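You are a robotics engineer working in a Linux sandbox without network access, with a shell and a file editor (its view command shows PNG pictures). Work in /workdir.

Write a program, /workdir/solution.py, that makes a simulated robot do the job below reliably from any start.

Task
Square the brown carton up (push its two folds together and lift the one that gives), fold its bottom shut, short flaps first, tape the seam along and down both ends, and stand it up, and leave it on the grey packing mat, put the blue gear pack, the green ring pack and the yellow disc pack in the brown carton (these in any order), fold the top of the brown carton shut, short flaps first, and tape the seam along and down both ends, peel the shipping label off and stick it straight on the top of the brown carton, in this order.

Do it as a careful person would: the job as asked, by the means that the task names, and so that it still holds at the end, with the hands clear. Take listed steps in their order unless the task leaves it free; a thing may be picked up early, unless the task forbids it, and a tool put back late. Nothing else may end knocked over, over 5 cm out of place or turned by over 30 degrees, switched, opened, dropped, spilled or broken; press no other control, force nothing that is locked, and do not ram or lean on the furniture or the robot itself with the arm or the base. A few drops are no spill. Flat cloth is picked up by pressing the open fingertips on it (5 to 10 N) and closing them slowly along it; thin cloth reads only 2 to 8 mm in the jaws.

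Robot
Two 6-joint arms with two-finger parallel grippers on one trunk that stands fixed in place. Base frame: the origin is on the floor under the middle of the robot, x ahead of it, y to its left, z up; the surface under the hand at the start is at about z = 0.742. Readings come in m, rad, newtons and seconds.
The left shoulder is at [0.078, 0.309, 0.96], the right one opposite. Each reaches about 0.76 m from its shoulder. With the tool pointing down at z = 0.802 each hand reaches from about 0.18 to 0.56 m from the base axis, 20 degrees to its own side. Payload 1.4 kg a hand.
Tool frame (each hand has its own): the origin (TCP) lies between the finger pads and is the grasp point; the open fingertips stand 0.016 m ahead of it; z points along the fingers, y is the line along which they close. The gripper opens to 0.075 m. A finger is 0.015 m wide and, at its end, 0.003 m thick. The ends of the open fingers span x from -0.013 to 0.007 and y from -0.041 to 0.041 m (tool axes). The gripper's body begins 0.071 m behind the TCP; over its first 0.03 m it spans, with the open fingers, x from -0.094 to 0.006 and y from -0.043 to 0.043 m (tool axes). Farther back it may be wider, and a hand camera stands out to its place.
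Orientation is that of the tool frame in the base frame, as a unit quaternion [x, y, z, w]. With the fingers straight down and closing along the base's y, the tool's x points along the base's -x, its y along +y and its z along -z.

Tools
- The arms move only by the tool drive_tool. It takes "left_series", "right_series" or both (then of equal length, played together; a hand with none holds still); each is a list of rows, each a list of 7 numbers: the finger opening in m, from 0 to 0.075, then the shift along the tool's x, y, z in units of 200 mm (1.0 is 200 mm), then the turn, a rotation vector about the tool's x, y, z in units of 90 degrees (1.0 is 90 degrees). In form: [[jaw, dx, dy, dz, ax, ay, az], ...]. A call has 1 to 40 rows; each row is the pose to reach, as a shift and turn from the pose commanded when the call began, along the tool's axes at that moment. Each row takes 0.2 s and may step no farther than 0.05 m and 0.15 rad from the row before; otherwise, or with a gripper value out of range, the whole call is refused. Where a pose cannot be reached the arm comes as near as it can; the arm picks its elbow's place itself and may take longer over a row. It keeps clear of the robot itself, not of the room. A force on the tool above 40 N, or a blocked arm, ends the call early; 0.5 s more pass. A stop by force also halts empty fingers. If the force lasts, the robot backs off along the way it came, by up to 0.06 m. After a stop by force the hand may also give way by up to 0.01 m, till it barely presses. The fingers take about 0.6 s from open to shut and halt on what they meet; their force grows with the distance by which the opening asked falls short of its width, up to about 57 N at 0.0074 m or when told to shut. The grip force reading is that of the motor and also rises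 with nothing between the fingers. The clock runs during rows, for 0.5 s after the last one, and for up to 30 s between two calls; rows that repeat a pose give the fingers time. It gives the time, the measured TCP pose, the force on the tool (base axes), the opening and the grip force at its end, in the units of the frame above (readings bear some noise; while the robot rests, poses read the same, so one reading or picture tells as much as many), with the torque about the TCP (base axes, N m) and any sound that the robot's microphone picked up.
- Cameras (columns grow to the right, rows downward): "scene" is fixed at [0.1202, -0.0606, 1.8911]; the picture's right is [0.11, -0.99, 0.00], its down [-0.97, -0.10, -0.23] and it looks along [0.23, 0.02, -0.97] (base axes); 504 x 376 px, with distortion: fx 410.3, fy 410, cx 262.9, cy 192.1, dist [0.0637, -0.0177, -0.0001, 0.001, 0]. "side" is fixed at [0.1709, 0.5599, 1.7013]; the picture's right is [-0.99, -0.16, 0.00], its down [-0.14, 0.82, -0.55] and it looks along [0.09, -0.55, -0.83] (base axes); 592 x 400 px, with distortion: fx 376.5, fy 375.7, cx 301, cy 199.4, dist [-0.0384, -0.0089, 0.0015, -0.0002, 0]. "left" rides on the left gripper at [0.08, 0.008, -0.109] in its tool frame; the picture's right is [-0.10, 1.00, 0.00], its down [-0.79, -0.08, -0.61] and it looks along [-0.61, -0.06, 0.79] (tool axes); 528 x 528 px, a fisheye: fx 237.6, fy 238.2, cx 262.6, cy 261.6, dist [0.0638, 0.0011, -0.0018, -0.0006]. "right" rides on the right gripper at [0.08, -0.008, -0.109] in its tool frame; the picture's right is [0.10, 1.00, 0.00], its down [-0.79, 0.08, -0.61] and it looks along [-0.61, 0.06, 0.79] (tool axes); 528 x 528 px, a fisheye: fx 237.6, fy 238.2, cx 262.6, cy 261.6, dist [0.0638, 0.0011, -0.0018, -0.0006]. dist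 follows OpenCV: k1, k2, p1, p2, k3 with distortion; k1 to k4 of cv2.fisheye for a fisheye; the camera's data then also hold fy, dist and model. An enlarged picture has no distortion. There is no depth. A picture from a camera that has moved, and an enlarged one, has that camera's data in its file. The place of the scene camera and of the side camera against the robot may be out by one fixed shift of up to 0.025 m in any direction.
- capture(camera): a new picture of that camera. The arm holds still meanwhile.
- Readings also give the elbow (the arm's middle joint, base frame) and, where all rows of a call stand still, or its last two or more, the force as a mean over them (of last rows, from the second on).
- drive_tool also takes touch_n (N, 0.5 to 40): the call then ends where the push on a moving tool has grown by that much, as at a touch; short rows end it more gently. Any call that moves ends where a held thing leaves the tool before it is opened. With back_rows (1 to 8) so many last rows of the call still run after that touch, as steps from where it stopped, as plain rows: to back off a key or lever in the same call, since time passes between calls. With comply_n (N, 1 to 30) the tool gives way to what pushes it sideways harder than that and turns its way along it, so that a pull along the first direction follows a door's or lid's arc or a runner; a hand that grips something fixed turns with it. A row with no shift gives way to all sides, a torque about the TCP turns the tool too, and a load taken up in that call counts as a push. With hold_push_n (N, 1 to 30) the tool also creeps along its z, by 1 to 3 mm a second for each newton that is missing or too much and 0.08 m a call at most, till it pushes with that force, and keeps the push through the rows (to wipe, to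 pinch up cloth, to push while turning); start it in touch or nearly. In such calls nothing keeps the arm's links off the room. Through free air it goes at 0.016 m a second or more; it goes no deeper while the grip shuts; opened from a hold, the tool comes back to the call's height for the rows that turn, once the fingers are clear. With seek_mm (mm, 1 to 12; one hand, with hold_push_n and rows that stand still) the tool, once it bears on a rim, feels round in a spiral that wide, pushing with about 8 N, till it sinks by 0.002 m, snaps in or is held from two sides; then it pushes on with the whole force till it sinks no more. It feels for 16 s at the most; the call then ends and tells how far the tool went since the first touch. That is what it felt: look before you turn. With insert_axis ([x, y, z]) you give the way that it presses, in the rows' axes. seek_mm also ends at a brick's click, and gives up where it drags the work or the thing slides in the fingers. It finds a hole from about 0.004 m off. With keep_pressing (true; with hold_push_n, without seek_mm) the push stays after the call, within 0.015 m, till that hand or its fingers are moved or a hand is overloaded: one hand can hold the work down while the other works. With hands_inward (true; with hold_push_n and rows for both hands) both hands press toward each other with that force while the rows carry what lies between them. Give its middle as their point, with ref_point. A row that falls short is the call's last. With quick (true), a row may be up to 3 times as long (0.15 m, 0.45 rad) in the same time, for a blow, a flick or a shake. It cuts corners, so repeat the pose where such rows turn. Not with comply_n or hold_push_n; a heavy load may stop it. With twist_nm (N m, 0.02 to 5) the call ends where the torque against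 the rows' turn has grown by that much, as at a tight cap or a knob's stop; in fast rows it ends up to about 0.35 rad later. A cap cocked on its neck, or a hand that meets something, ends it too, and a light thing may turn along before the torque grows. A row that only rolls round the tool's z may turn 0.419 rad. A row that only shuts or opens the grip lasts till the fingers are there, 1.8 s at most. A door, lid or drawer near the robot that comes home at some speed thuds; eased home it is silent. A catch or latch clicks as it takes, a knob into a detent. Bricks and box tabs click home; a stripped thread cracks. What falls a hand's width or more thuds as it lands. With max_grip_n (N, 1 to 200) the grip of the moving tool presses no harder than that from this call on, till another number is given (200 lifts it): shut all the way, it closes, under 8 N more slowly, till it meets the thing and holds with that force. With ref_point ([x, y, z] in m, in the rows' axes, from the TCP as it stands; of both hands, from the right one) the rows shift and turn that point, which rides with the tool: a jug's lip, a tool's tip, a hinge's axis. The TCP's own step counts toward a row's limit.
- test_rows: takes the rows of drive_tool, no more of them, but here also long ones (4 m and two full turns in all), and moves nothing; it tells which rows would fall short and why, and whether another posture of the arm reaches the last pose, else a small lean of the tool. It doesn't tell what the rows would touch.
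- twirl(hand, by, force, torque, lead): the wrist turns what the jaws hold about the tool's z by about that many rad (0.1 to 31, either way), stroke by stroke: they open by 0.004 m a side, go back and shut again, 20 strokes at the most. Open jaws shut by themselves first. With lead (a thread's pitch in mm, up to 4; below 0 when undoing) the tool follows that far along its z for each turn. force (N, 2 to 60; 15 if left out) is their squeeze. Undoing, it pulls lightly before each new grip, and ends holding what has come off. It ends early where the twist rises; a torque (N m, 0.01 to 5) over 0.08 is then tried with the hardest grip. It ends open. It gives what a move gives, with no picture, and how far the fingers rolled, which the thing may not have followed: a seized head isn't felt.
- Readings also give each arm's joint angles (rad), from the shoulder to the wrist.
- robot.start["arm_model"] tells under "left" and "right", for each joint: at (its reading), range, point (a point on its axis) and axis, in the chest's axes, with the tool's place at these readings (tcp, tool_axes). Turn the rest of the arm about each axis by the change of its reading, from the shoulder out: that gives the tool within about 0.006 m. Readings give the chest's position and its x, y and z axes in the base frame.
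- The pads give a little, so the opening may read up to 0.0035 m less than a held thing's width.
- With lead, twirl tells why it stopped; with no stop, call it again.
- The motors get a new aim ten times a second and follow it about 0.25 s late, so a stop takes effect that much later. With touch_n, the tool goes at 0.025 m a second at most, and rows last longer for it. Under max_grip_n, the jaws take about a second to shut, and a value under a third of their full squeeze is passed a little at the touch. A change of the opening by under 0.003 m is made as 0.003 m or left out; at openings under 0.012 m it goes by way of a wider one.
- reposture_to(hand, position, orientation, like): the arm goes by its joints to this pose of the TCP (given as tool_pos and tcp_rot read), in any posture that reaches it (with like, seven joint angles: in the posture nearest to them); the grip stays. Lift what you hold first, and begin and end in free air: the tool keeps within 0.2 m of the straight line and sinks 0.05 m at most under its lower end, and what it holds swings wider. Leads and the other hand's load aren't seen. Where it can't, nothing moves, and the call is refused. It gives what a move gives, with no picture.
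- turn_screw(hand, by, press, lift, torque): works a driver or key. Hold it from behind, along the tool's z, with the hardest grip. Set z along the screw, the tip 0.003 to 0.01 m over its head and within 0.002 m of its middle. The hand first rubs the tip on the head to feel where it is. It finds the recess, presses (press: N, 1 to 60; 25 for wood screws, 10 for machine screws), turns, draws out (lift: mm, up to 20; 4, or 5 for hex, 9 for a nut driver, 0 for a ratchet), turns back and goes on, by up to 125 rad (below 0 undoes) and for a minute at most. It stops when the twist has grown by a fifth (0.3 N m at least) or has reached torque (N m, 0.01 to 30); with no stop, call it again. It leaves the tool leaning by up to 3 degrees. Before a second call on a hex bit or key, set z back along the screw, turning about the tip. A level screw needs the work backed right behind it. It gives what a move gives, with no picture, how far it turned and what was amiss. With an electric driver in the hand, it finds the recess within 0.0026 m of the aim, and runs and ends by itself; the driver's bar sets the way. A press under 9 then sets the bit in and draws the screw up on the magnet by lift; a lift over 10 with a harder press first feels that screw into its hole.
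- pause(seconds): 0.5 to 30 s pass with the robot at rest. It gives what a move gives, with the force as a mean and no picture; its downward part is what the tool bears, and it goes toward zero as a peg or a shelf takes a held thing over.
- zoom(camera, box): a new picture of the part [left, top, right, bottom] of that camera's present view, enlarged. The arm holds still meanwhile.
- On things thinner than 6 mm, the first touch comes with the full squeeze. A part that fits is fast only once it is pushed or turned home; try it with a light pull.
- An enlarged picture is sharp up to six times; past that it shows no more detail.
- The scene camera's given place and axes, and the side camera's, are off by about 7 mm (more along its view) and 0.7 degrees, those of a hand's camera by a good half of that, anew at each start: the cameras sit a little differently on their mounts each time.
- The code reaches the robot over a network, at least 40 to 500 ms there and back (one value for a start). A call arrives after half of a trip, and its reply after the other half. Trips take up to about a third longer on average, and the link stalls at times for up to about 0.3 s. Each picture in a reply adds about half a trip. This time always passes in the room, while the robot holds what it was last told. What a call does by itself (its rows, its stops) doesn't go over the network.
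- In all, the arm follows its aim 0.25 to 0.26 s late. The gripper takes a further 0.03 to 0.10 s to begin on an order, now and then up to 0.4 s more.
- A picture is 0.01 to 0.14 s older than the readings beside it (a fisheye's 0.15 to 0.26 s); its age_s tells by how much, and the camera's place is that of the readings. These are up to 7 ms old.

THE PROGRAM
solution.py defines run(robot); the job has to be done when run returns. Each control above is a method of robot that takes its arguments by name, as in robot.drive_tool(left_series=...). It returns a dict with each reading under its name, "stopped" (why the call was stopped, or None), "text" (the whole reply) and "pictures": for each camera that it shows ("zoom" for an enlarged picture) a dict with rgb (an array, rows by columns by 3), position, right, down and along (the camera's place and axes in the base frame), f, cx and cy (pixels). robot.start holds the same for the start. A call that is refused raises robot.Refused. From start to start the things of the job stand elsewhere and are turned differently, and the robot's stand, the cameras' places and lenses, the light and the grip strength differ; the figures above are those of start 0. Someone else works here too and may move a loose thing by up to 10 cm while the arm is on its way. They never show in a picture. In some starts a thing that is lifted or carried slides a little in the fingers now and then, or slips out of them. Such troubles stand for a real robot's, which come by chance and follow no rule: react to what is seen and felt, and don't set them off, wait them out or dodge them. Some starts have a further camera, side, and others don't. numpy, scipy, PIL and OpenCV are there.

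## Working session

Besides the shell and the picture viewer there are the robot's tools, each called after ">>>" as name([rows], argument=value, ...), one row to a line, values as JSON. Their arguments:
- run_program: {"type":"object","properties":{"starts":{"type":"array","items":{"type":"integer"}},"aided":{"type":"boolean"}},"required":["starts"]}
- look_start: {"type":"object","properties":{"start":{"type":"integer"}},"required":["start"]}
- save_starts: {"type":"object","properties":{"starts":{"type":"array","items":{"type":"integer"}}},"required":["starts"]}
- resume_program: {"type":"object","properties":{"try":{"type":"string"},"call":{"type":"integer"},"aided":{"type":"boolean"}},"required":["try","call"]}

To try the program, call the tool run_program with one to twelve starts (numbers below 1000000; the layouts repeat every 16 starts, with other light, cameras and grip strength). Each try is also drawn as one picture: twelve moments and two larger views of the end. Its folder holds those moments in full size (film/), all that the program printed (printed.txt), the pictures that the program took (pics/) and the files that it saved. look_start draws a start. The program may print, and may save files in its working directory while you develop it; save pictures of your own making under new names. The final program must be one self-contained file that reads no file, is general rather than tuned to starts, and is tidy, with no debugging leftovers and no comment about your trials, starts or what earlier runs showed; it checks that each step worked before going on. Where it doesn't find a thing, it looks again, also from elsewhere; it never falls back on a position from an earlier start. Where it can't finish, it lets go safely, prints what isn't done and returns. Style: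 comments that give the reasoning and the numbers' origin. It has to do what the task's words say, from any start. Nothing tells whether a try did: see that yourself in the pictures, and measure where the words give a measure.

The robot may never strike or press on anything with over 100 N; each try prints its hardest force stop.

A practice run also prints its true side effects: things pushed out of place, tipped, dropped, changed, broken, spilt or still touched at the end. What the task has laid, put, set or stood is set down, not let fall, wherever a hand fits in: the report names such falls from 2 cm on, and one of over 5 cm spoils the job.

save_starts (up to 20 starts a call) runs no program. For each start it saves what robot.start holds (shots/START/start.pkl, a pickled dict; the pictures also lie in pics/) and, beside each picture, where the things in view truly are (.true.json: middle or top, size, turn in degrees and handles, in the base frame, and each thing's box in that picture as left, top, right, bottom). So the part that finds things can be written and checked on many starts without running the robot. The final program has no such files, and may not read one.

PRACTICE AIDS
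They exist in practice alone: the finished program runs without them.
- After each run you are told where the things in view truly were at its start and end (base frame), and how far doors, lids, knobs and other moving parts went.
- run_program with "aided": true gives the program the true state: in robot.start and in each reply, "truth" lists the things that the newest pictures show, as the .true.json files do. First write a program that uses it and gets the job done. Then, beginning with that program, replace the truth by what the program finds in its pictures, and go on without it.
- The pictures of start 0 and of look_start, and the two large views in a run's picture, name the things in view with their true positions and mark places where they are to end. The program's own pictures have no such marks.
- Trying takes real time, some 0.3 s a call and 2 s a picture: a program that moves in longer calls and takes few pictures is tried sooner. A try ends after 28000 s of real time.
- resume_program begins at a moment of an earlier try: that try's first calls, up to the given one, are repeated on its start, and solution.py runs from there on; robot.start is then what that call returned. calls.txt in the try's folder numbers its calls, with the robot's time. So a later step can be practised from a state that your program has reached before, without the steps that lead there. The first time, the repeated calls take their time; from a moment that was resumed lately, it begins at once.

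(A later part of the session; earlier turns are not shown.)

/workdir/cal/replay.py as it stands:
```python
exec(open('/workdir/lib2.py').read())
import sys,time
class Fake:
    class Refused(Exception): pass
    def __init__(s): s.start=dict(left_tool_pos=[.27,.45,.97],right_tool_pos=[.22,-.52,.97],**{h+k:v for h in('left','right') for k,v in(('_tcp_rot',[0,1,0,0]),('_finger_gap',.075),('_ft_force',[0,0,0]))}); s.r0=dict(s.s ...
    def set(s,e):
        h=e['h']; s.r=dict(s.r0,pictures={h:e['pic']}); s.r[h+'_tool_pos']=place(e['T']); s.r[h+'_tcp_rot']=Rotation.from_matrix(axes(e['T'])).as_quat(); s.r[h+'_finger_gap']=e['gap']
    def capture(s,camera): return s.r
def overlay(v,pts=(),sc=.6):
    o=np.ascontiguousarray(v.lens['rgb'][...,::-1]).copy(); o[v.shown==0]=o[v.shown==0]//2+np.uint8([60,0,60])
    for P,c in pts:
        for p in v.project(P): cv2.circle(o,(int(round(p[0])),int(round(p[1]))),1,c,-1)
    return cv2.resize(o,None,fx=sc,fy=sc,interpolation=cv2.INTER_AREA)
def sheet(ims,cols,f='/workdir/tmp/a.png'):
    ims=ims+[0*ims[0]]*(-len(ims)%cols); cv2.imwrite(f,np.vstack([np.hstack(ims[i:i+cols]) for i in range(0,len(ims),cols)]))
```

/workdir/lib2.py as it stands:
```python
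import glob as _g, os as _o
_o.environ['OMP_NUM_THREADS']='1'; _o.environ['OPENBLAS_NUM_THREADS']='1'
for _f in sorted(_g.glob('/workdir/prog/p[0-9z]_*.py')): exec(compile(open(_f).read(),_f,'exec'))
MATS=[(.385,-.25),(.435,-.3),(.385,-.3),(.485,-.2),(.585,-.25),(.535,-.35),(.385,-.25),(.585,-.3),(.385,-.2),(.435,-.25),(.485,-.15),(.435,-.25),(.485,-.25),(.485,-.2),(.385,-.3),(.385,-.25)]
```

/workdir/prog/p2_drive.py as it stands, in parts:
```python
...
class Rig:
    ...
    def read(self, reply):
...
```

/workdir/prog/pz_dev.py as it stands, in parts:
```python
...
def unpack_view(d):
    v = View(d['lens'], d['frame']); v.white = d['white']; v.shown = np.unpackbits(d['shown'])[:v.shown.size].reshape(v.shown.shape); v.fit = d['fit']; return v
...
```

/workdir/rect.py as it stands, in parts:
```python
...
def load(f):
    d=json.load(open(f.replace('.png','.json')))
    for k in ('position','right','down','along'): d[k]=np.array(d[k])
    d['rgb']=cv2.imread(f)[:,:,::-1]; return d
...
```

```bash
cd /workdir && cat src/geo0.py src/plan0.py src/steps0.py
```

```text
def line(a, b, n, r): return [(*(V(*a) + (V(*b) - V(*a)) * u), r) for u in np.linspace(0, 1, n)]
def finger_balls(g, s):
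    y = lambda d: s * (g / 2 + d)
    return (line((.005, y(.002), .006), (.007, y(.002), -.05), 5, .002) + line((-.015, y(.002), .004), (-.09, y(.002), -.05), 6, .002)
            + line((.004, y(.006), .003), (.006, y(.033), -.05), 5, .002) + line((-.015, y(.006), .003), (-.06, y(.033), -.05), 5, .002)
            + line((0, y(.026), -.062), (-.092, y(.026), -.062), 5, .012))
def hand_balls(h, g):
    b = finger_balls(g, 1) + finger_balls(g, -1)
    for y in (-.033, 0, .033): b += line((-.002, y, -.08), (-.086, y, -.08), 4, .012)
    b += line((-.044, 0, -.115), (-.044, 0, -.175), 3, .033) + line((0, 0, -.12), (.06, 0, -.115), 4, .009) + [(.08, -SGN[h] * .008, -.109, .018)]
    return np.array(b)
def balls(h, T, g):
    q, m = ik(h, T); B = hand_balls(h, g).copy(); B[:, :3] = app(T, B[:, :3])
    _, (p1, p2, p3, p4) = fk(h, q, True); yaw = Rz(SGN[h] * q[0])
    x4 = yaw @ Ry(q[1] + q[2] + q[3] - math.pi) @ X; up = yaw @ Ry(q[1] + q[2] - math.pi / 2) @ Z
    A = line(p4 + x4 * .04, p4 + x4 * .075, 2, .034) + line(p3, p3 + x4 * .06, 2, .036) + line(p2 + up * .06, p3, 6, .036) + line(p1 * .5 + p2 * .5, p2, 3, .045)
    return np.vstack([B, A]), m
def box(c, half, R=np.eye(3)): return (np.asarray(c, float), np.asarray(half, float), R)
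def gap_to(B, boxes):
    out = {}
    for n, (c, half, R) in boxes.items():
        d = np.abs((B[:, :3] - c) @ R) - half
        out[n] = float((np.linalg.norm(np.maximum(d, 0), axis=1) + np.minimum(d.max(1), 0) - B[:, 3]).min())
    return out
def gap_between(A, B): return float((np.linalg.norm(A[:, None, :3] - B[None, :, :3], axis=2) - A[:, None, 3] - B[None, :, 3]).min())
def gun_boxes(G):
    R = G[:3, :3]
    return {'handle': box(app(G, V(-.088, -.017, 0)), (.065, .011, .016), R), 'roll': box(app(G, V(.034, .008, 0)), (.05, .05, .029), R), 'head': box(app(G, V(.12, -.04, 0)), (.032, .024, .029), R)}
def world(truth):
    m = V(*truth['grey packing mat']['top'])
    W = {'bar': box((.06, 0, .86), (.12, .42, .033)), 'table': box((m[0] + .2, 0, .7), (.435, 1, .042)),
         'leaflet': box((m[0] + .33, m[1] - .15, .87), (.005, .21, .16), rot(Y, 30))}
    W.update(gun_boxes(pose(V(m[0] - .016, m[1] - .341, .769), rot(Z, 10))))
    for n, t in truth.items():
        if n.endswith('pack'): W[n.split()[0]] = box(t['centre'], V(*t['size']) / 2, rot(Z, t['yaw']))
    t = truth['shipping label']; R = rot(Z, t['yaw'])
    W['feeder'] = box(V(*t['centre']) + R @ V(0, .06, -.0375), (.06, .059, .0375), R)
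    return W
def check(h, T, g, W):
    B, m = balls(h, T, g); d = gap_to(B, W); k = sorted(d, key=d.get)[:3]
    return 'm%.2f ' % m + ' '.join('%s %.0f' % (n, d[n] * 1000) for n in k)
def load_truth(s):
    import glob, json
    T = {}
    for f in glob.glob('/workdir/shots/%d/pics/*.true.json' % s):
        d = json.load(open(f))
        for t in (d if isinstance(d, list) else d.get('things', d)): T[t['name']] = t
    return T
def flat_frame(truth):
    i = truth['brown carton inside']; R = rot(Z, i['yaw']); p = V(*i['top']) + R @ V(0, .045, 0); p[2] = .742
    return pose(p, R), i['yaw']
ROLLER = V(.140, -.0505, 0)
def gun_pose(p, t, pitch):
    c, s = math.cos(math.radians(pitch)), math.sin(math.radians(pitch))
    u = -t * c - Z * s; v = -t * s + Z * c; R = np.column_stack([u, v, np.cross(u, v)])
    return pose(p - R @ ROLLER, R)
def glide(b, h, T, n=8, **kw):
    qa, qb = ik(h, b.des[h])[0], ik(h, T)[0]
    return b.go(**{h: [fk(h, qa + (qb - qa) * u) for u in np.linspace(0, 1, n + 1)[1:]]}, **kw)
def claw(A, th, psi=20):
    Rr = rot(-A, th); z = A * math.cos(math.radians(psi)) + Rr @ np.cross(Z, A) * math.sin(math.radians(psi))
    return aim(z, y=Rr @ Z)
def rclaw(A, th, psi=40):
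    Rr = rot(-A, th); z = -A * math.cos(math.radians(psi)) + Rr @ np.cross(Z, A) * math.sin(math.radians(psi))
    return aim(z, x=-A)
def pinch(yaw,cen,th,lead,psi=10,roll=-90,a0=0.02,d=.052,up=0,half=.1245):
    Rc=rot(Z,yaw)@rot(-X,th); s,c=math.sin(math.radians(th)),math.cos(math.radians(th))
    Fl=pose(V(cen[0],cen[1],.742+half*s+.077*c+up),Rc)@pose(V(0,-.051,.076),rot(-X,lead))
    return Fl@pose(V(a0,-d,0),ori(90+psi,90,roll))
def long_pose(C, yaw, s, th, zh=.1775, a0=-.02, r=.053, extra=0):
    t=math.radians(th); n=V(0,-math.cos(t),math.sin(t)); d=V(0,math.sin(t),math.cos(t))
    off=.005+extra+(0 if s>0 else max(0,math.tan(math.radians(46-th)))*(.075-r))
    p=V(0,-.0765,zh)+d*r+n*off; p[1]*=s; n[1]*=s; p[0]=a0-s*(.008+.03*np.clip((th-40)/50,0,1))
    return put(app(C,p),ori(yaw+45,58,0) if s>0 else ori(yaw+135,42,0)), -C[:3,:3]@n
def carton_boxes(C, zh, short=(90,90), long=(0,0)):
    R=C[:3,:3]; W={'body':box(app(C,V(0,0,zh/2)),(.112,.078,zh/2),R)}
    for s,t,n in ((1,long[0],'ff'),(-1,long[1],'bf')):
        Q=rot(-X*s,t); W[n]=box(app(C,V(0,-s*.0765,zh)+Q@V(0,0,.0375)),(.108,.002,.0375),R@Q)
    for s,t,n in ((1,short[0],'lf'),(-1,short[1],'rf')):
        Q=rot(Y*s,t); W[n]=box(app(C,V(-s*.111,0,zh-.004)+Q@V(0,0,.0375)),(.002,.072,.0375),R@Q)
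    return W
def hook(C, s, R, th, zh, a0, d=.028, lift=0):
    """finger edge across the free edge of long flap s (1 front, -1 back); returns pose, contact point (tool), inward direction"""
    inw=C[:3,1]*s; sy=np.sign((R@Y)@(inw-Z))
    at=V(.006,sy*(.003+.47*d),.016-d); tip=V(.006,sy*.003,.016); w=R@(at-tip); nu=math.degrees(math.atan2(w[2],w@inw)); L=math.hypot(w[2],w@inw)
    t=math.radians(th); H=app(C,V(a0,-s*.0765,zh)); dirn=inw*math.sin(t)+Z*math.cos(t); n=Z*math.sin(t)-inw*math.cos(t)
    if th<90-nu: p=H+dirn*.075+n*.002
    else: p=H+dirn*(.075-L)+n*.002+inw*(w@inw)+Z*w[2]
    return put(p+Z*lift,R,at), at, inw, nu

def contact(R, n, g=0):
    c = np.array([(x, s * (g / 2 + .003), .016) for x in (-.008, .006) for s in (1, -1)])
    return c[np.argmin(c @ R.T @ n)]
def roll_frame(C, th, back=0, ax=(-.045, .12)):
    """bottom-up carton tipped by th about its back legs' edge, which is drawn toward the robot by back"""
    return C @ pose(V(0, .078 - back, 0), rot(-X, th)) @ pose(V(0, -.078, 0))
def squeeze_pose(Cr, s, R, off=0, ax=(-.045, .12)):
    n = Cr[:3, 0] * s
    return put(app(Cr, V(s * (.112 + off), *ax)), R, contact(R, n))
def search_ori(h, fn, W, azs, tilts, rolls, g=0, top=3):
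    out = []
    for az in azs:
        for t in tilts:
            for r in rolls:
                R = ori(az, t, r); sc = 9; mm = 9; dd = {}
                for T, Wi in fn(R):
                    q, m = ik(h, T); mm = min(mm, m)
                    if m < 0.05: break
                    B, _ = balls(h, T, g); d = gap_to(B, W)
                    lean = (B[:, :3] - app(T, TIP)); dist = np.linalg.norm(lean, axis=1)
                    for k, bx in Wi.items():
                        e = np.abs((B[:, :3] - bx[0]) @ bx[2]) - bx[1]; e = np.linalg.norm(np.maximum(e, 0), axis=1) + np.minimum(e.max(1), 0) - B[:, 3]
                        d[k] = float((e / np.minimum(dist / .1, 1))[dist > .025].min())
                    for k in d: dd[k] = min(dd.get(k, 9), d[k])
                else:
                    k = min(dd, key=dd.get); out.append((round(min(mm * .1, dd[k]), 3), az, t, r, round(float(mm), 2), k, round(dd[k], 3)))
    return sorted(out, reverse=True)[:top]

def see(b, cam='scene', n=0):
    b.cap(cam); b.angles(); t = b.truth['brown carton']
    print('    carton', t['centre'], t['yaw'], t['tilt'], t['foot_top_z'], )
def square(b):
    C, yaw = flat_frame(b.truth); P = lambda a, bb, z=0: app(C, V(a, bb, z)); A, B = C[:3, 0], C[:3, 1]
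    RL = ori(yaw+90-28,45,-90); aL = V(0.006,-0.003,0.016)
    RR = ori(yaw+90+40,45,-90); aR = V(0.0,-0.039,0.016)
    b.go(left=put(P(0.015,-0.14,0.1),RL,aL), right=put(P(0.285,-0.03,0.08),RR,aR), jl=0, jr=0.075, quiet=True)
    zl = floor(b,'left',P(0.015,-0.145),RL,aL)-0.742
    b.go(left=put(P(0.015,-0.145,zl+0.025),RL,aL), quiet=True)
    servo(b,'left',put(P(0.015,-0.142,zl+0.0045),RL,aL),aL,axes=(2,),tol=0.001,quiet=True)
    b.go(left=shifted(b.des['left'],B*0.03),step=0.004,quiet=True)
    b.go(left=shifted(b.des['left'],V(0,0,-0.006)),fl=V(0,0,-8),n=4,hold=1,quiet=True)
    b.cap('scene'); C, yaw = flat_frame(b.truth); A, B = C[:3, 0], C[:3, 1]
    zr = floor(b,'right',P(0.285,-0.03),RR,aR)-0.742
    b.go(right=put(P(0.285,-0.03,zr+0.003),RR,aR), quiet=True)
    b.go(right=put(P(0.248,-0.03,zr+0.003),RR,aR),step=0.004,quiet=True)
    def arc(aa, **kw): b.go(right=[put(P(0.11,-0.03,0)+rot(B,-a)@A*(0.138-min(a,90)*0.0002)+Z*zr,RR,aR) for a in aa],quiet=True,**kw)
    arc(range(10,50,10),step=0.005); see(b)
    arc(range(50,145,10),step=0.008,hold=8); see(b)
    arc(range(130,55,-10),step=0.01,hold=1); see(b)
    b.go(left=shifted(b.des['left'],Z*0.02-B*0.03),right=shifted(b.des['right'],A*0.03),fl=V(0,0,0),quiet=True)

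def box_frame(b):
    """centre of the standing carton on the rim plane is not known from one entry: front wall middle + half width"""
    t=b.truth['brown carton']; R=rot(Z,t['yaw']); p=V(*t['centre'])+R@V(0,.0765,0); p[2]=.742
    return pose(p,R), t['yaw']
def get_gun(b, G0):
    Tg=put(V(-.045,-.017,-.018),ori(0,10,180)); Tu=put(V(-.06,-.017,-.018),ori(0,25,0))
    G1=pose(V(.45,-.541,.769),rot(Z,45)); b.at['right']=TIP
    b.go(right=put(V(.42,-.40,.98),ori(0,45,0)),jr=.06,quiet=True); glide(b,'right',shifted(G0@Tu,Z*.08),quiet=True)
    b.go(right=G0@Tu,step=0.015,hold=1,quiet=True); b.go(jr=0,hold=3,quiet=True)
    b.mass['right']=(0.38,app(inv(Tu),V(0.01,0,0)))
    b.go(right=[shifted(G0@Tu,Z*.025),shifted(G1@Tu,Z*.025),G1@Tu],step=0.01,hold=1,quiet=True)
    b.mass['right']=(0,TIP); b.go(jr=.06,hold=3,quiet=True); b.go(right=shifted(G1@Tu,Z*.08),quiet=True)
    glide(b,'right',shifted(G1@Tg,Z*.08),quiet=True); b.cap('scene'); t=b.truth['red tape gun']
    G1=pose(V(*t['centre']),rot(Z,t['yaw']))
    b.go(right=shifted(G1@Tg,Z*.03),quiet=True); b.go(right=G1@Tg,step=0.01,hold=1,quiet=True); b.go(jr=0,hold=3)
    b.mass['right']=(0.38,app(inv(Tg),V(0.01,0,0))); b.mem['Tg']=Tg; b.mem['G1']=G1
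    b.go(right=shifted(G1@Tg,Z*.1),step=0.015,hold=1,quiet=True)
    b.at['right']=app(inv(Tg),ROLLER)
def fold_long(b, h, s, daz, tilt, a0, zh, look=True):
    b.cap('scene'); C, yaw = box_frame(b); R=ori(yaw+daz,tilt,0)
    H=lambda t,lift=0: hook(C,s,R,t,zh,a0,d=.024,lift=lift)[0]; _,b.at[h],inw,nu=hook(C,s,R,0,zh,a0)
    def F(t):
        n=math.radians(min(nu,90-t)); f=.38/(.075*math.sin(math.radians(t+nu))) if t<90-nu else 7.5
        return f*(inw*math.sin(n)-Z*math.cos(n))
    k='fl' if h=='left' else 'fr_'
    b.go(**{h:H(0,.04)},quiet=True); b.go(**{h:H(0,.002)},step=.01,hold=1,quiet=True); b.go(**{k:F(0)*.7},n=2,quiet=True)
    for ths in ((5,15,30),(45,60),(75,92)):
        b.go(**{h:[H(t) for t in ths],k:[F(t) for t in ths]},step=0.008,hold=1)
        if look: see(b); b.cap('side')
    b.go(**{h:[H(70),H(45,.005),H(35,.035)],k:[-Z*3,Z*0,Z*0]},quiet=True); see(b)
def roll(b, a, z, ph, nd, N, k=(1,1), n=3, say=True):
    """roller to (a,z) in the box frame; nd: surface normal's angle from +a toward up; N push"""
    C=b.mem['C']; A,B=C[:3,0],C[:3,1]; nn=A*math.cos(math.radians(nd))+Z*math.sin(math.radians(nd)); t=np.cross(nn,B)
    D=b.mem.setdefault('D',np.zeros(3)); p=app(C,V(a,0,z))
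    r=b.go(right=gun_pose(p,-A,ph)@b.mem['Tg'],fr_=D-nn*N+t*b.mem.get('pull',0),n=n,step=.008,quiet=True)
    e=app(b.T['right'],b.at['right'])-p; q=app(inv(C),p+e)
    D-=110*(k[0]*t*(e@t)+k[1]*B*(e@B))+(110*nn*(e@nn) if N==0 else 0)
    er=np.degrees(logR(b.T['right'][:3,:3]@b.des['right'][:3,:3].T))@C[:3,:3]
    if say: print('  roll %.0f %.0f p%.0f ->'%(a*1e3,z*1e3,ph),(q*1e3).round(),'rot',er.round(),'D',(D@C[:3,:3]).round(1),'felt',(b.felt('right')@C[:3,:3]).round())
    return q
```

```bash
cd /workdir && for f in exp/e26* exp/e28* exp/e31* exp/e39* exp/e40* exp/e41*; do echo "#### $f"; cat $f; done
```

```text
#### exp/e26.py

def run(robot):
    b = Bot(robot); see(b)
    C, yaw = flat_frame(b.truth); A, B = C[:3, 0], C[:3, 1]; c0=C[:2,3]+A[:2]*0.006; c1=V(.42,-.16)
    b.at['right']=V(0,0,0)
    b.go(left=shifted(b.des['left'],Z*0.12-A*0.2),right=shifted(b.des['right'],Z*0.08+A*0.03),quiet=True)
    T0=pinch(yaw,c0,0,25)
    glide(b,'right',shifted(T0,-B*0.06+Z*0.03),quiet=True)
    b.go(right=shifted(T0,-B*0.04-Z*0.01),quiet=True)
    b.go(right=shifted(T0,-Z*0.012),step=0.01,hold=1); see(b); b.cap('side')
    b.go(right=T0,jr=0,n=3,hold=2); see(b); b.cap('side')
    for th,lead,u in ((20,28,.4),(40,28,.9),(60,15,1.3),(75,5,1.2),(90,0,1)):
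        b.go(right=pinch(yaw,c0*(1-u)+c1*u,th,lead),step=0.012,hold=1); see(b); b.cap('side')
    b.go(jr=0.04,hold=3); see(b)
#### exp/e28.py

def run(robot):
    b = Bot(robot); b.cap('scene')
    C, yaw = box_frame(b); A, B = C[:3, 0], C[:3, 1]; P=lambda a,bb,z: app(C,V(a,bb,z))
    b.at['right']=b.at['left']=V(.006,0,.016)
    def fl(s,th,r=.06,off=0.003):
        t=math.radians(th); n=V(-math.cos(t),0,math.sin(t)); d=V(math.sin(t),0,math.cos(t))
        p=V(-.111,0,.1735)+d*r+n*off; p[0]*=s
        return put(app(C,p),ori(yaw+(0 if s>0 else 170),min(40,170-th) if s>0 else min(25,165-th),0),V(.006,0,.016))
    def up(): b.go(left=[fl(1,t) for t in (120,90,50)],right=[fl(-1,t) for t in (120,90,50)],quiet=True); see(b)
    b.go(left=fl(1,50),right=fl(-1,50),quiet=True)
    b.go(left=[fl(1,t) for t in (70,90,110,125)],right=[fl(-1,t) for t in (70,90,110,125)],step=0.008,hold=1); see(b)
    robot.pause(seconds=8); see(b); up()
    b.go(left=[fl(1,t) for t in (70,90,110,125,140,155)],right=[fl(-1,t) for t in (70,90,110,125,140,155)],step=0.008,hold=1); see(b); b.cap('side')
    b.go(fl=-A*4,fr_=A*4,n=2,hold=1); see(b)
    b.go(fl=A*0,fr_=A*0,quiet=True); up(); b.cap('side')
#### exp/e31.py

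def run(robot):
    b = Bot(robot); b.cap('scene')
    C, yaw = box_frame(b); A, B = C[:3, 0], C[:3, 1]; P=lambda a,bb,z: app(C,V(a,bb,z))
    b.go(left=put(P(-.06,-.02,.275),ori(yaw,60,0)),right=put(P(.09,0,.28),ori(yaw+150,50,0)),quiet=True)
    b.go(right=put(P(.17,0,.28),ori(yaw+135,50,0)),quiet=True)
    fold_long(b,'left',1,-18,65,-.03,.1775)
    b.go(left=put(P(-.17,-.02,.28),ori(yaw,60,0)),quiet=True,jl=.075)
    fold_long(b,'right',-1,150,58,.02,.1775)
    b.go(right=put(P(.17,0,.28),ori(yaw+135,50,0)),quiet=True); see(b)
    C, yaw = box_frame(b); A, B = C[:3, 0], C[:3, 1]; b.mem['C']=C; b.at['left']=V(.006,0,.016)
    b.go(left=[put(P(-.07,0,z),ori(yaw,55,0),V(.006,0,.016)) for z in (.26,.22,.181)],fl=[Z*0,-Z*6,-Z*10],step=.01,hold=1); see(b)
    b.go(fl=-Z*16,n=2,hold=1); see(b); b.cap('side')
    get_gun(b,pose(V(.469,-.541,.769),rot(Z,10)))
    glide(b,'right',gun_pose(P(.2,0,.15),-A,95)@b.mem['Tg'],hold=1); see(b); b.show('gun')
#### exp/e39.py

def run(robot):
    b = Bot(robot); b.cap('scene')
    C=b.mem['C']; yaw=-77; A, B = C[:3, 0], C[:3, 1]; P=lambda a,bb,z: app(C,V(a,bb,z)); Tg=b.mem['Tg']
    Lw=[put(V(.40,.30,1.12),ori(-20,50,0)),put(P(-.2,-.06,.42),ori(yaw+44,50,0)),put(P(-.05,-.06,.30),ori(yaw+44,42,0)),put(P(-.05,-.055,.195),ori(yaw+44,40,0))]
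    b.at['left']=TIP
    b.go(left=Lw[0],quiet=True,jl=0)
    b.mem['pull']=0; b.mem['D']=V(0,0,1.)
    for a,z,ph in ((-.16,.19,70),(-.155,.185,40),(-.15,.175,12),(-.145,.17,12)): roll(b,a,z,ph,90,0,n=4)
    b.go(left=Lw[1:]); b.go(left=shifted(Lw[-1],-Z*.017),fl=-Z*9,n=5,hold=2); see(b); b.cap('side')
    def look(): b.zoom_at('side',P(-.11,0,.16),.25)
    roll(b,-.13,.168,12,90,0); roll(b,-.124,.168,12,180,2); see(b); roll(b,-.124,.168,12,180,4); see(b); look()
    for z in (.16,.15,.14,.13,.12): roll(b,-.124,z,15,180,4.5); see(b)
    look()
    roll(b,-.135,.12,15,180,0); b.go(left=Lw[-1],fl=Z*0,quiet=True); b.go(left=Lw[-2::-1]); see(b)
    for ph in (35,50,62,75): roll(b,-.14,.115,ph,180,0)
    roll(b,-.17,.2,75,90,0); roll(b,-.17,.3,75,90,0); see(b); look(); 
    b.go(left=[put(P(-.35,-.02,.22),ori(yaw+45,55,0)),put(P(-.30,-.07,.12),ori(yaw+20,60,0))],quiet=True,jl=.075); b.cap('left'); b.zoom_at('left',P(-.11,0,.15),.2)
#### exp/e40.py

def run(robot):
    b = Bot(robot); b.cap('scene')
    Tg=b.mem['Tg']; G1=b.mem['G1']
    b.go(fr_=Z*0,quiet=True); C=b.mem['C']; b.go(right=gun_pose(app(C,V(.22,0,.25)),-C[:3,0],80)@Tg,quiet=True); glide(b,'right',shifted(G1@Tg,Z*.11),n=12,quiet=True); b.go(right=shifted(G1@Tg,Z*.04))
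    b.go(right=shifted(G1@Tg,-Z*.002),step=.008,hold=1); b.mass['right']=(0,TIP); b.go(jr=.06,hold=3); b.go(right=shifted(G1@Tg,Z*.1),quiet=True)
    b.cap('scene'); print(G1); b.show('gun'); C,yaw=box_frame(b); A,B=C[:3,0],C[:3,1]
    RL=ori(yaw+15,50,90); RR=ori(yaw+150,50,-135)
    b.at['left']=contact(RL,-A); b.at['right']=contact(RR,A)
    S=lambda K,off=0,dz=0: dict(left=shifted(squeeze_pose(K,-1,RL,off),Z*dz),right=shifted(squeeze_pose(K,1,RR,off),Z*dz))
    glide(b,'right',S(C,.05,.03)['right'],jr=0,quiet=True); glide(b,'left',S(C,.05,.03)['left'],jl=0,quiet=True)
    b.go(**S(C,.012),hold=1); b.go(**S(C,0),step=.005,fl=A*1,fr_=-A*1,quiet=True); b.go(fl=A*5,fr_=-A*5,n=3,hold=1); see(b); b.cap('side')
    b.go(**S(roll_frame(C,0,.07),0,.002),step=.01,hold=1); see(b)
    for t in (15,30,45,60,75,90):
        b.go(**S(roll_frame(C,t,.07+t*.0004),0,-.005),step=.008,hold=1); see(b); b.cap('side')
    K=roll_frame(C,90,.07+.036); b.go(fl=A*0,fr_=A*0,n=2,quiet=True); b.go(**S(K,.04,.01),quiet=True); b.go(**S(K,.06,.08),quiet=True); see(b); b.show('carton inside')
#### exp/e41.py

def resync(b,h,T=None):
    T=b.T[h] if T is None else T
    b.take(b.robot.reposture_to(hand=h, position=T[:3, 3].tolist(), orientation=Rot.from_matrix(T[:3, :3]).as_quat().tolist()))
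    b.cmd[h]=b.des[h]=T.copy(); b.fr[h]=np.zeros(6); b.push[h]=np.zeros(3); b.save()
def weigh(b,h):
    T=b.des[h]; f=[]
    for d in (.03,0,.03,0):
        b.go(**{h:shifted(T,Z*d)},step=.01,hold=2,quiet=True); f.append(b.F[h][2])
    return np.mean(f)
def run(robot):
    b = Bot(robot); b.cap('scene'); t=b.truth['brown carton']; yaw=t['yaw']; c0=V(*t['centre'][:2]); c1=V(.43,-.14); B=rot(Z,yaw)@Y
    b.at['right']=V(0,0,0)
    b.go(left=put(V(.36,.2,.95),ori(-20,25,0)),quiet=True)
    T0=pinch(yaw,c0,0,15,psi=0,half=.053)
    resync(b,'right',shifted(b.T['right'],V(-.06,-.03,.02)))
    b.go(right=shifted(b.des['right'],V(-.12,0,0)),jr=.06,quiet=True); glide(b,'right',shifted(T0,-B*0.07+Z*0.01),quiet=True)
    b.go(right=shifted(T0,-B*0.04-Z*0.005),quiet=True); b.go(right=shifted(T0,-Z*0.005),step=0.01,hold=1)
    b.go(right=T0,jr=0,n=3,hold=2); b.cap('side')
    for th,lead,u,up in ((20,20,.1,.015),(40,15,.5,.02),(60,5,.9,.02),(75,0,1,.015),(90,-5,1,0)):
        b.go(right=pinch(yaw+(-55-yaw)*u,c0*(1-u)+c1*u,th,lead,psi=0,half=.053,up=up),step=0.012,hold=1,quiet=True); see(b)
    b.go(jr=0.04,hold=3); b.go(right=shifted(b.des['right'],Z*.06),quiet=True); glide(b,'right',put(V(.33,-.36,.98),ori(0,25,0)),quiet=True); see(b); b.cap('side'); b.show('inside')
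    b.at['left']=TIP
    for n,y in (('blue gear pack',5),('green ring pack',-27),('yellow disc pack',-14)):
        p=V(*b.truth[n]['centre']); T=put(p,ori(y,15 if n[0]=='b' else 0,0),V(0,0,.006))
        glide(b,'left',shifted(T,Z*.06),jl=.075,quiet=True); w0=weigh(b,'left')
        b.go(left=T,step=.015,hold=1,quiet=True); b.go(jl=0,hold=3,max_grip_n=25); b.go(left=shifted(T,Z*.06),step=.015,quiet=True); w1=weigh(b,'left')
        print(n,w0,w1,w1-w0)
        b.go(left=T,step=.015,hold=1,quiet=True); b.go(jl=.075,hold=3,quiet=True,max_grip_n=200); b.go(left=shifted(T,Z*.06),quiet=True)
    b.go(left=put(V(.36,.25,.95),ori(-20,25,0)),quiet=True); b.cap('scene')
```

```bash
cd /workdir && cat > tmp/v1.py <<'E'
exec(open('/workdir/cal/replay.py').read())
d=pickle.load(open('runs/061_start%s/views.pkl'%sys.argv[1],'rb'))
vs=[unpack_view(v) for v in d['views']]
for k,t in d['truth'].items(): print(k,t)
sheet([overlay(v,sc=.7) for v in vs[:12]],4)
E
python3 tmp/v1.py 22
```

```text
grey packing mat {'name': 'grey packing mat', 'top': [0.385, -0.25, 0.742], 'size': [0.42, 0.31], 'yaw': -90.0}
blue gear pack {'name': 'blue gear pack', 'centre': [0.365, 0.194, 0.754], 'size': [0.092, 0.048, 0.028], 'yaw': -23.0, 'tilt': 0, 'foot_top_z': [0.74, 0.768]}
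brown carton inside {'name': 'brown carton inside', 'top': [0.38, -0.178, 0.82], 'size': [0.208, 0.138], 'yaw': -172.0}
green ring pack {'name': 'green ring pack', 'centre': [0.233, 0.035, 0.755], 'size': [0.094, 0.048, 0.03], 'yaw': -68.0, 'tilt': 0, 'foot_top_z': [0.74, 0.77]}
yellow disc pack {'name': 'yellow disc pack', 'centre': [0.452, 0.069, 0.754], 'size': [0.05, 0.05, 0.028], 'yaw': 3.0, 'tilt': 0, 'foot_top_z': [0.74, 0.768]}
shipping label {'name': 'shipping label', 'centre': [0.55, 0.064, 0.815], 'size': [0.072, 0.046, 0.0], 'yaw': -101.0, 'tilt': 0, 'foot_top_z': [0.815, 0.816]}
brown carton left wall {'name': 'brown carton left wall', 'centre': [0.42, -0.217, 0.75], 'moves': 'turns', 'axis': [-0.13, 0.99, 0.0], 'pivot': [0.346, -0.227, 0.751], 'now': 2.0, 'shut_open': [90.0, 0.0]}
brown carton left bottom flap {'name': 'brown carton left bottom flap', 'centre': [0.409, -0.133, 0.75], 'handles': [[0.381, -0.107, 0.751]], 'moves': 'turns', 'axis': [-0.99, -0.13, 0.03], 'pivot': [0.414, -0.171, 0.75], 'now': 0.0, 'shut_open': [90.0, 0.0]}
brown carton left top flap {'name': 'brown carton left top flap', 'centre': [0.432, -0.302, 0.75], 'handles': [[0.436, -0.331, 0.75]], 'moves': 'turns', 'axis': [0.99, 0.13, -0.03], 'pivot': [0.427, -0.264, 0.75], 'now': 0.0, 'shut_open': [90.0, 0.0]}
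brown carton front bottom flap {'name': 'brown carton front bottom flap', 'centre': [0.374, -0.134, 0.744], 'handles': [[0.405, -0.1, 0.744]], 'moves': 'turns', 'axis': [0.99, 0.13, 0.0], 'pivot': [0.379, -0.172, 0.744], 'now': 0.0, 'shut_open': [90.0, 0.0]}
brown carton front top flap {'name': 'brown carton front top flap', 'centre': [0.397, -0.31, 0.744], 'handles': [[0.401, -0.34, 0.744]], 'moves': 'turns', 'axis': [-0.99, -0.13, 0.0], 'pivot': [0.392, -0.272, 0.744], 'now': 0.0, 'shut_open': [90.0, 0.0]}
brown carton back wall {'name': 'brown carton back wall', 'centre': [0.237, -0.242, 0.753], 'moves': 'turns', 'axis': [-0.13, 0.99, 0.0], 'pivot': [0.128, -0.257, 0.751], 'now': 178.0, 'shut_open': [90.0, 0.0]}
brown carton back bottom flap {'name': 'brown carton back bottom flap', 'centre': [0.225, -0.154, 0.753], 'handles': [[0.186, -0.129, 0.753]], 'moves': 'turns', 'axis': [-0.99, -0.13, 0.0], 'pivot': [0.23, -0.192, 0.753], 'now': 0.0, 'shut_open': [90.0, 0.0]}
brown carton back top flap {'name': 'brown carton back top flap', 'centre': [0.249, -0.33, 0.753], 'handles': [[0.253, -0.36, 0.753]], 'moves': 'turns', 'axis': [0.99, 0.13, 0.0], 'pivot': [0.244, -0.292, 0.753], 'now': 0.0, 'shut_open': [90.0, 0.0]}
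brown carton right bottom flap {'name': 'brown carton right bottom flap', 'centre': [0.191, -0.163, 0.746], 'handles': [[0.211, -0.13, 0.746]], 'moves': 'turns', 'axis': [0.99, 0.13, -0.03], 'pivot': [0.196, -0.2, 0.746], 'now': -0.0, 'shut_open': [90.0, 0.0]}
leaflet {'name': 'leaflet', 'centre': [0.707, -0.406, 0.873], 'size': [0.42, 0.193, 0.265], 'yaw': -94.0, 'tilt': 0, 'foot_top_z': [0.74, 1.005]}
red tape gun {'name': 'red tape gun', 'centre': [0.369, -0.591, 0.769], 'size': [0.307, 0.125, 0.058], 'yaw': 10.0, 'tilt': 0, 'foot_top_z': [0.74, 0.798], 'handles': [[0.28, -0.624, 0.769]]}
label feeder {'name': 'label feeder', 'centre': [0.609, 0.052, 0.777], 'size': [0.12, 0.118, 0.075], 'yaw': -101.0, 'tilt': 0, 'foot_top_z': [0.74, 0.815]}
brown carton {'name': 'brown carton', 'centre': [0.386, -0.222, 0.744], 'size': [0.22, 0.101, 0.004], 'yaw': -172.0, 'tilt': 0, 'foot_top_z': [0.742, 0.745]}
```

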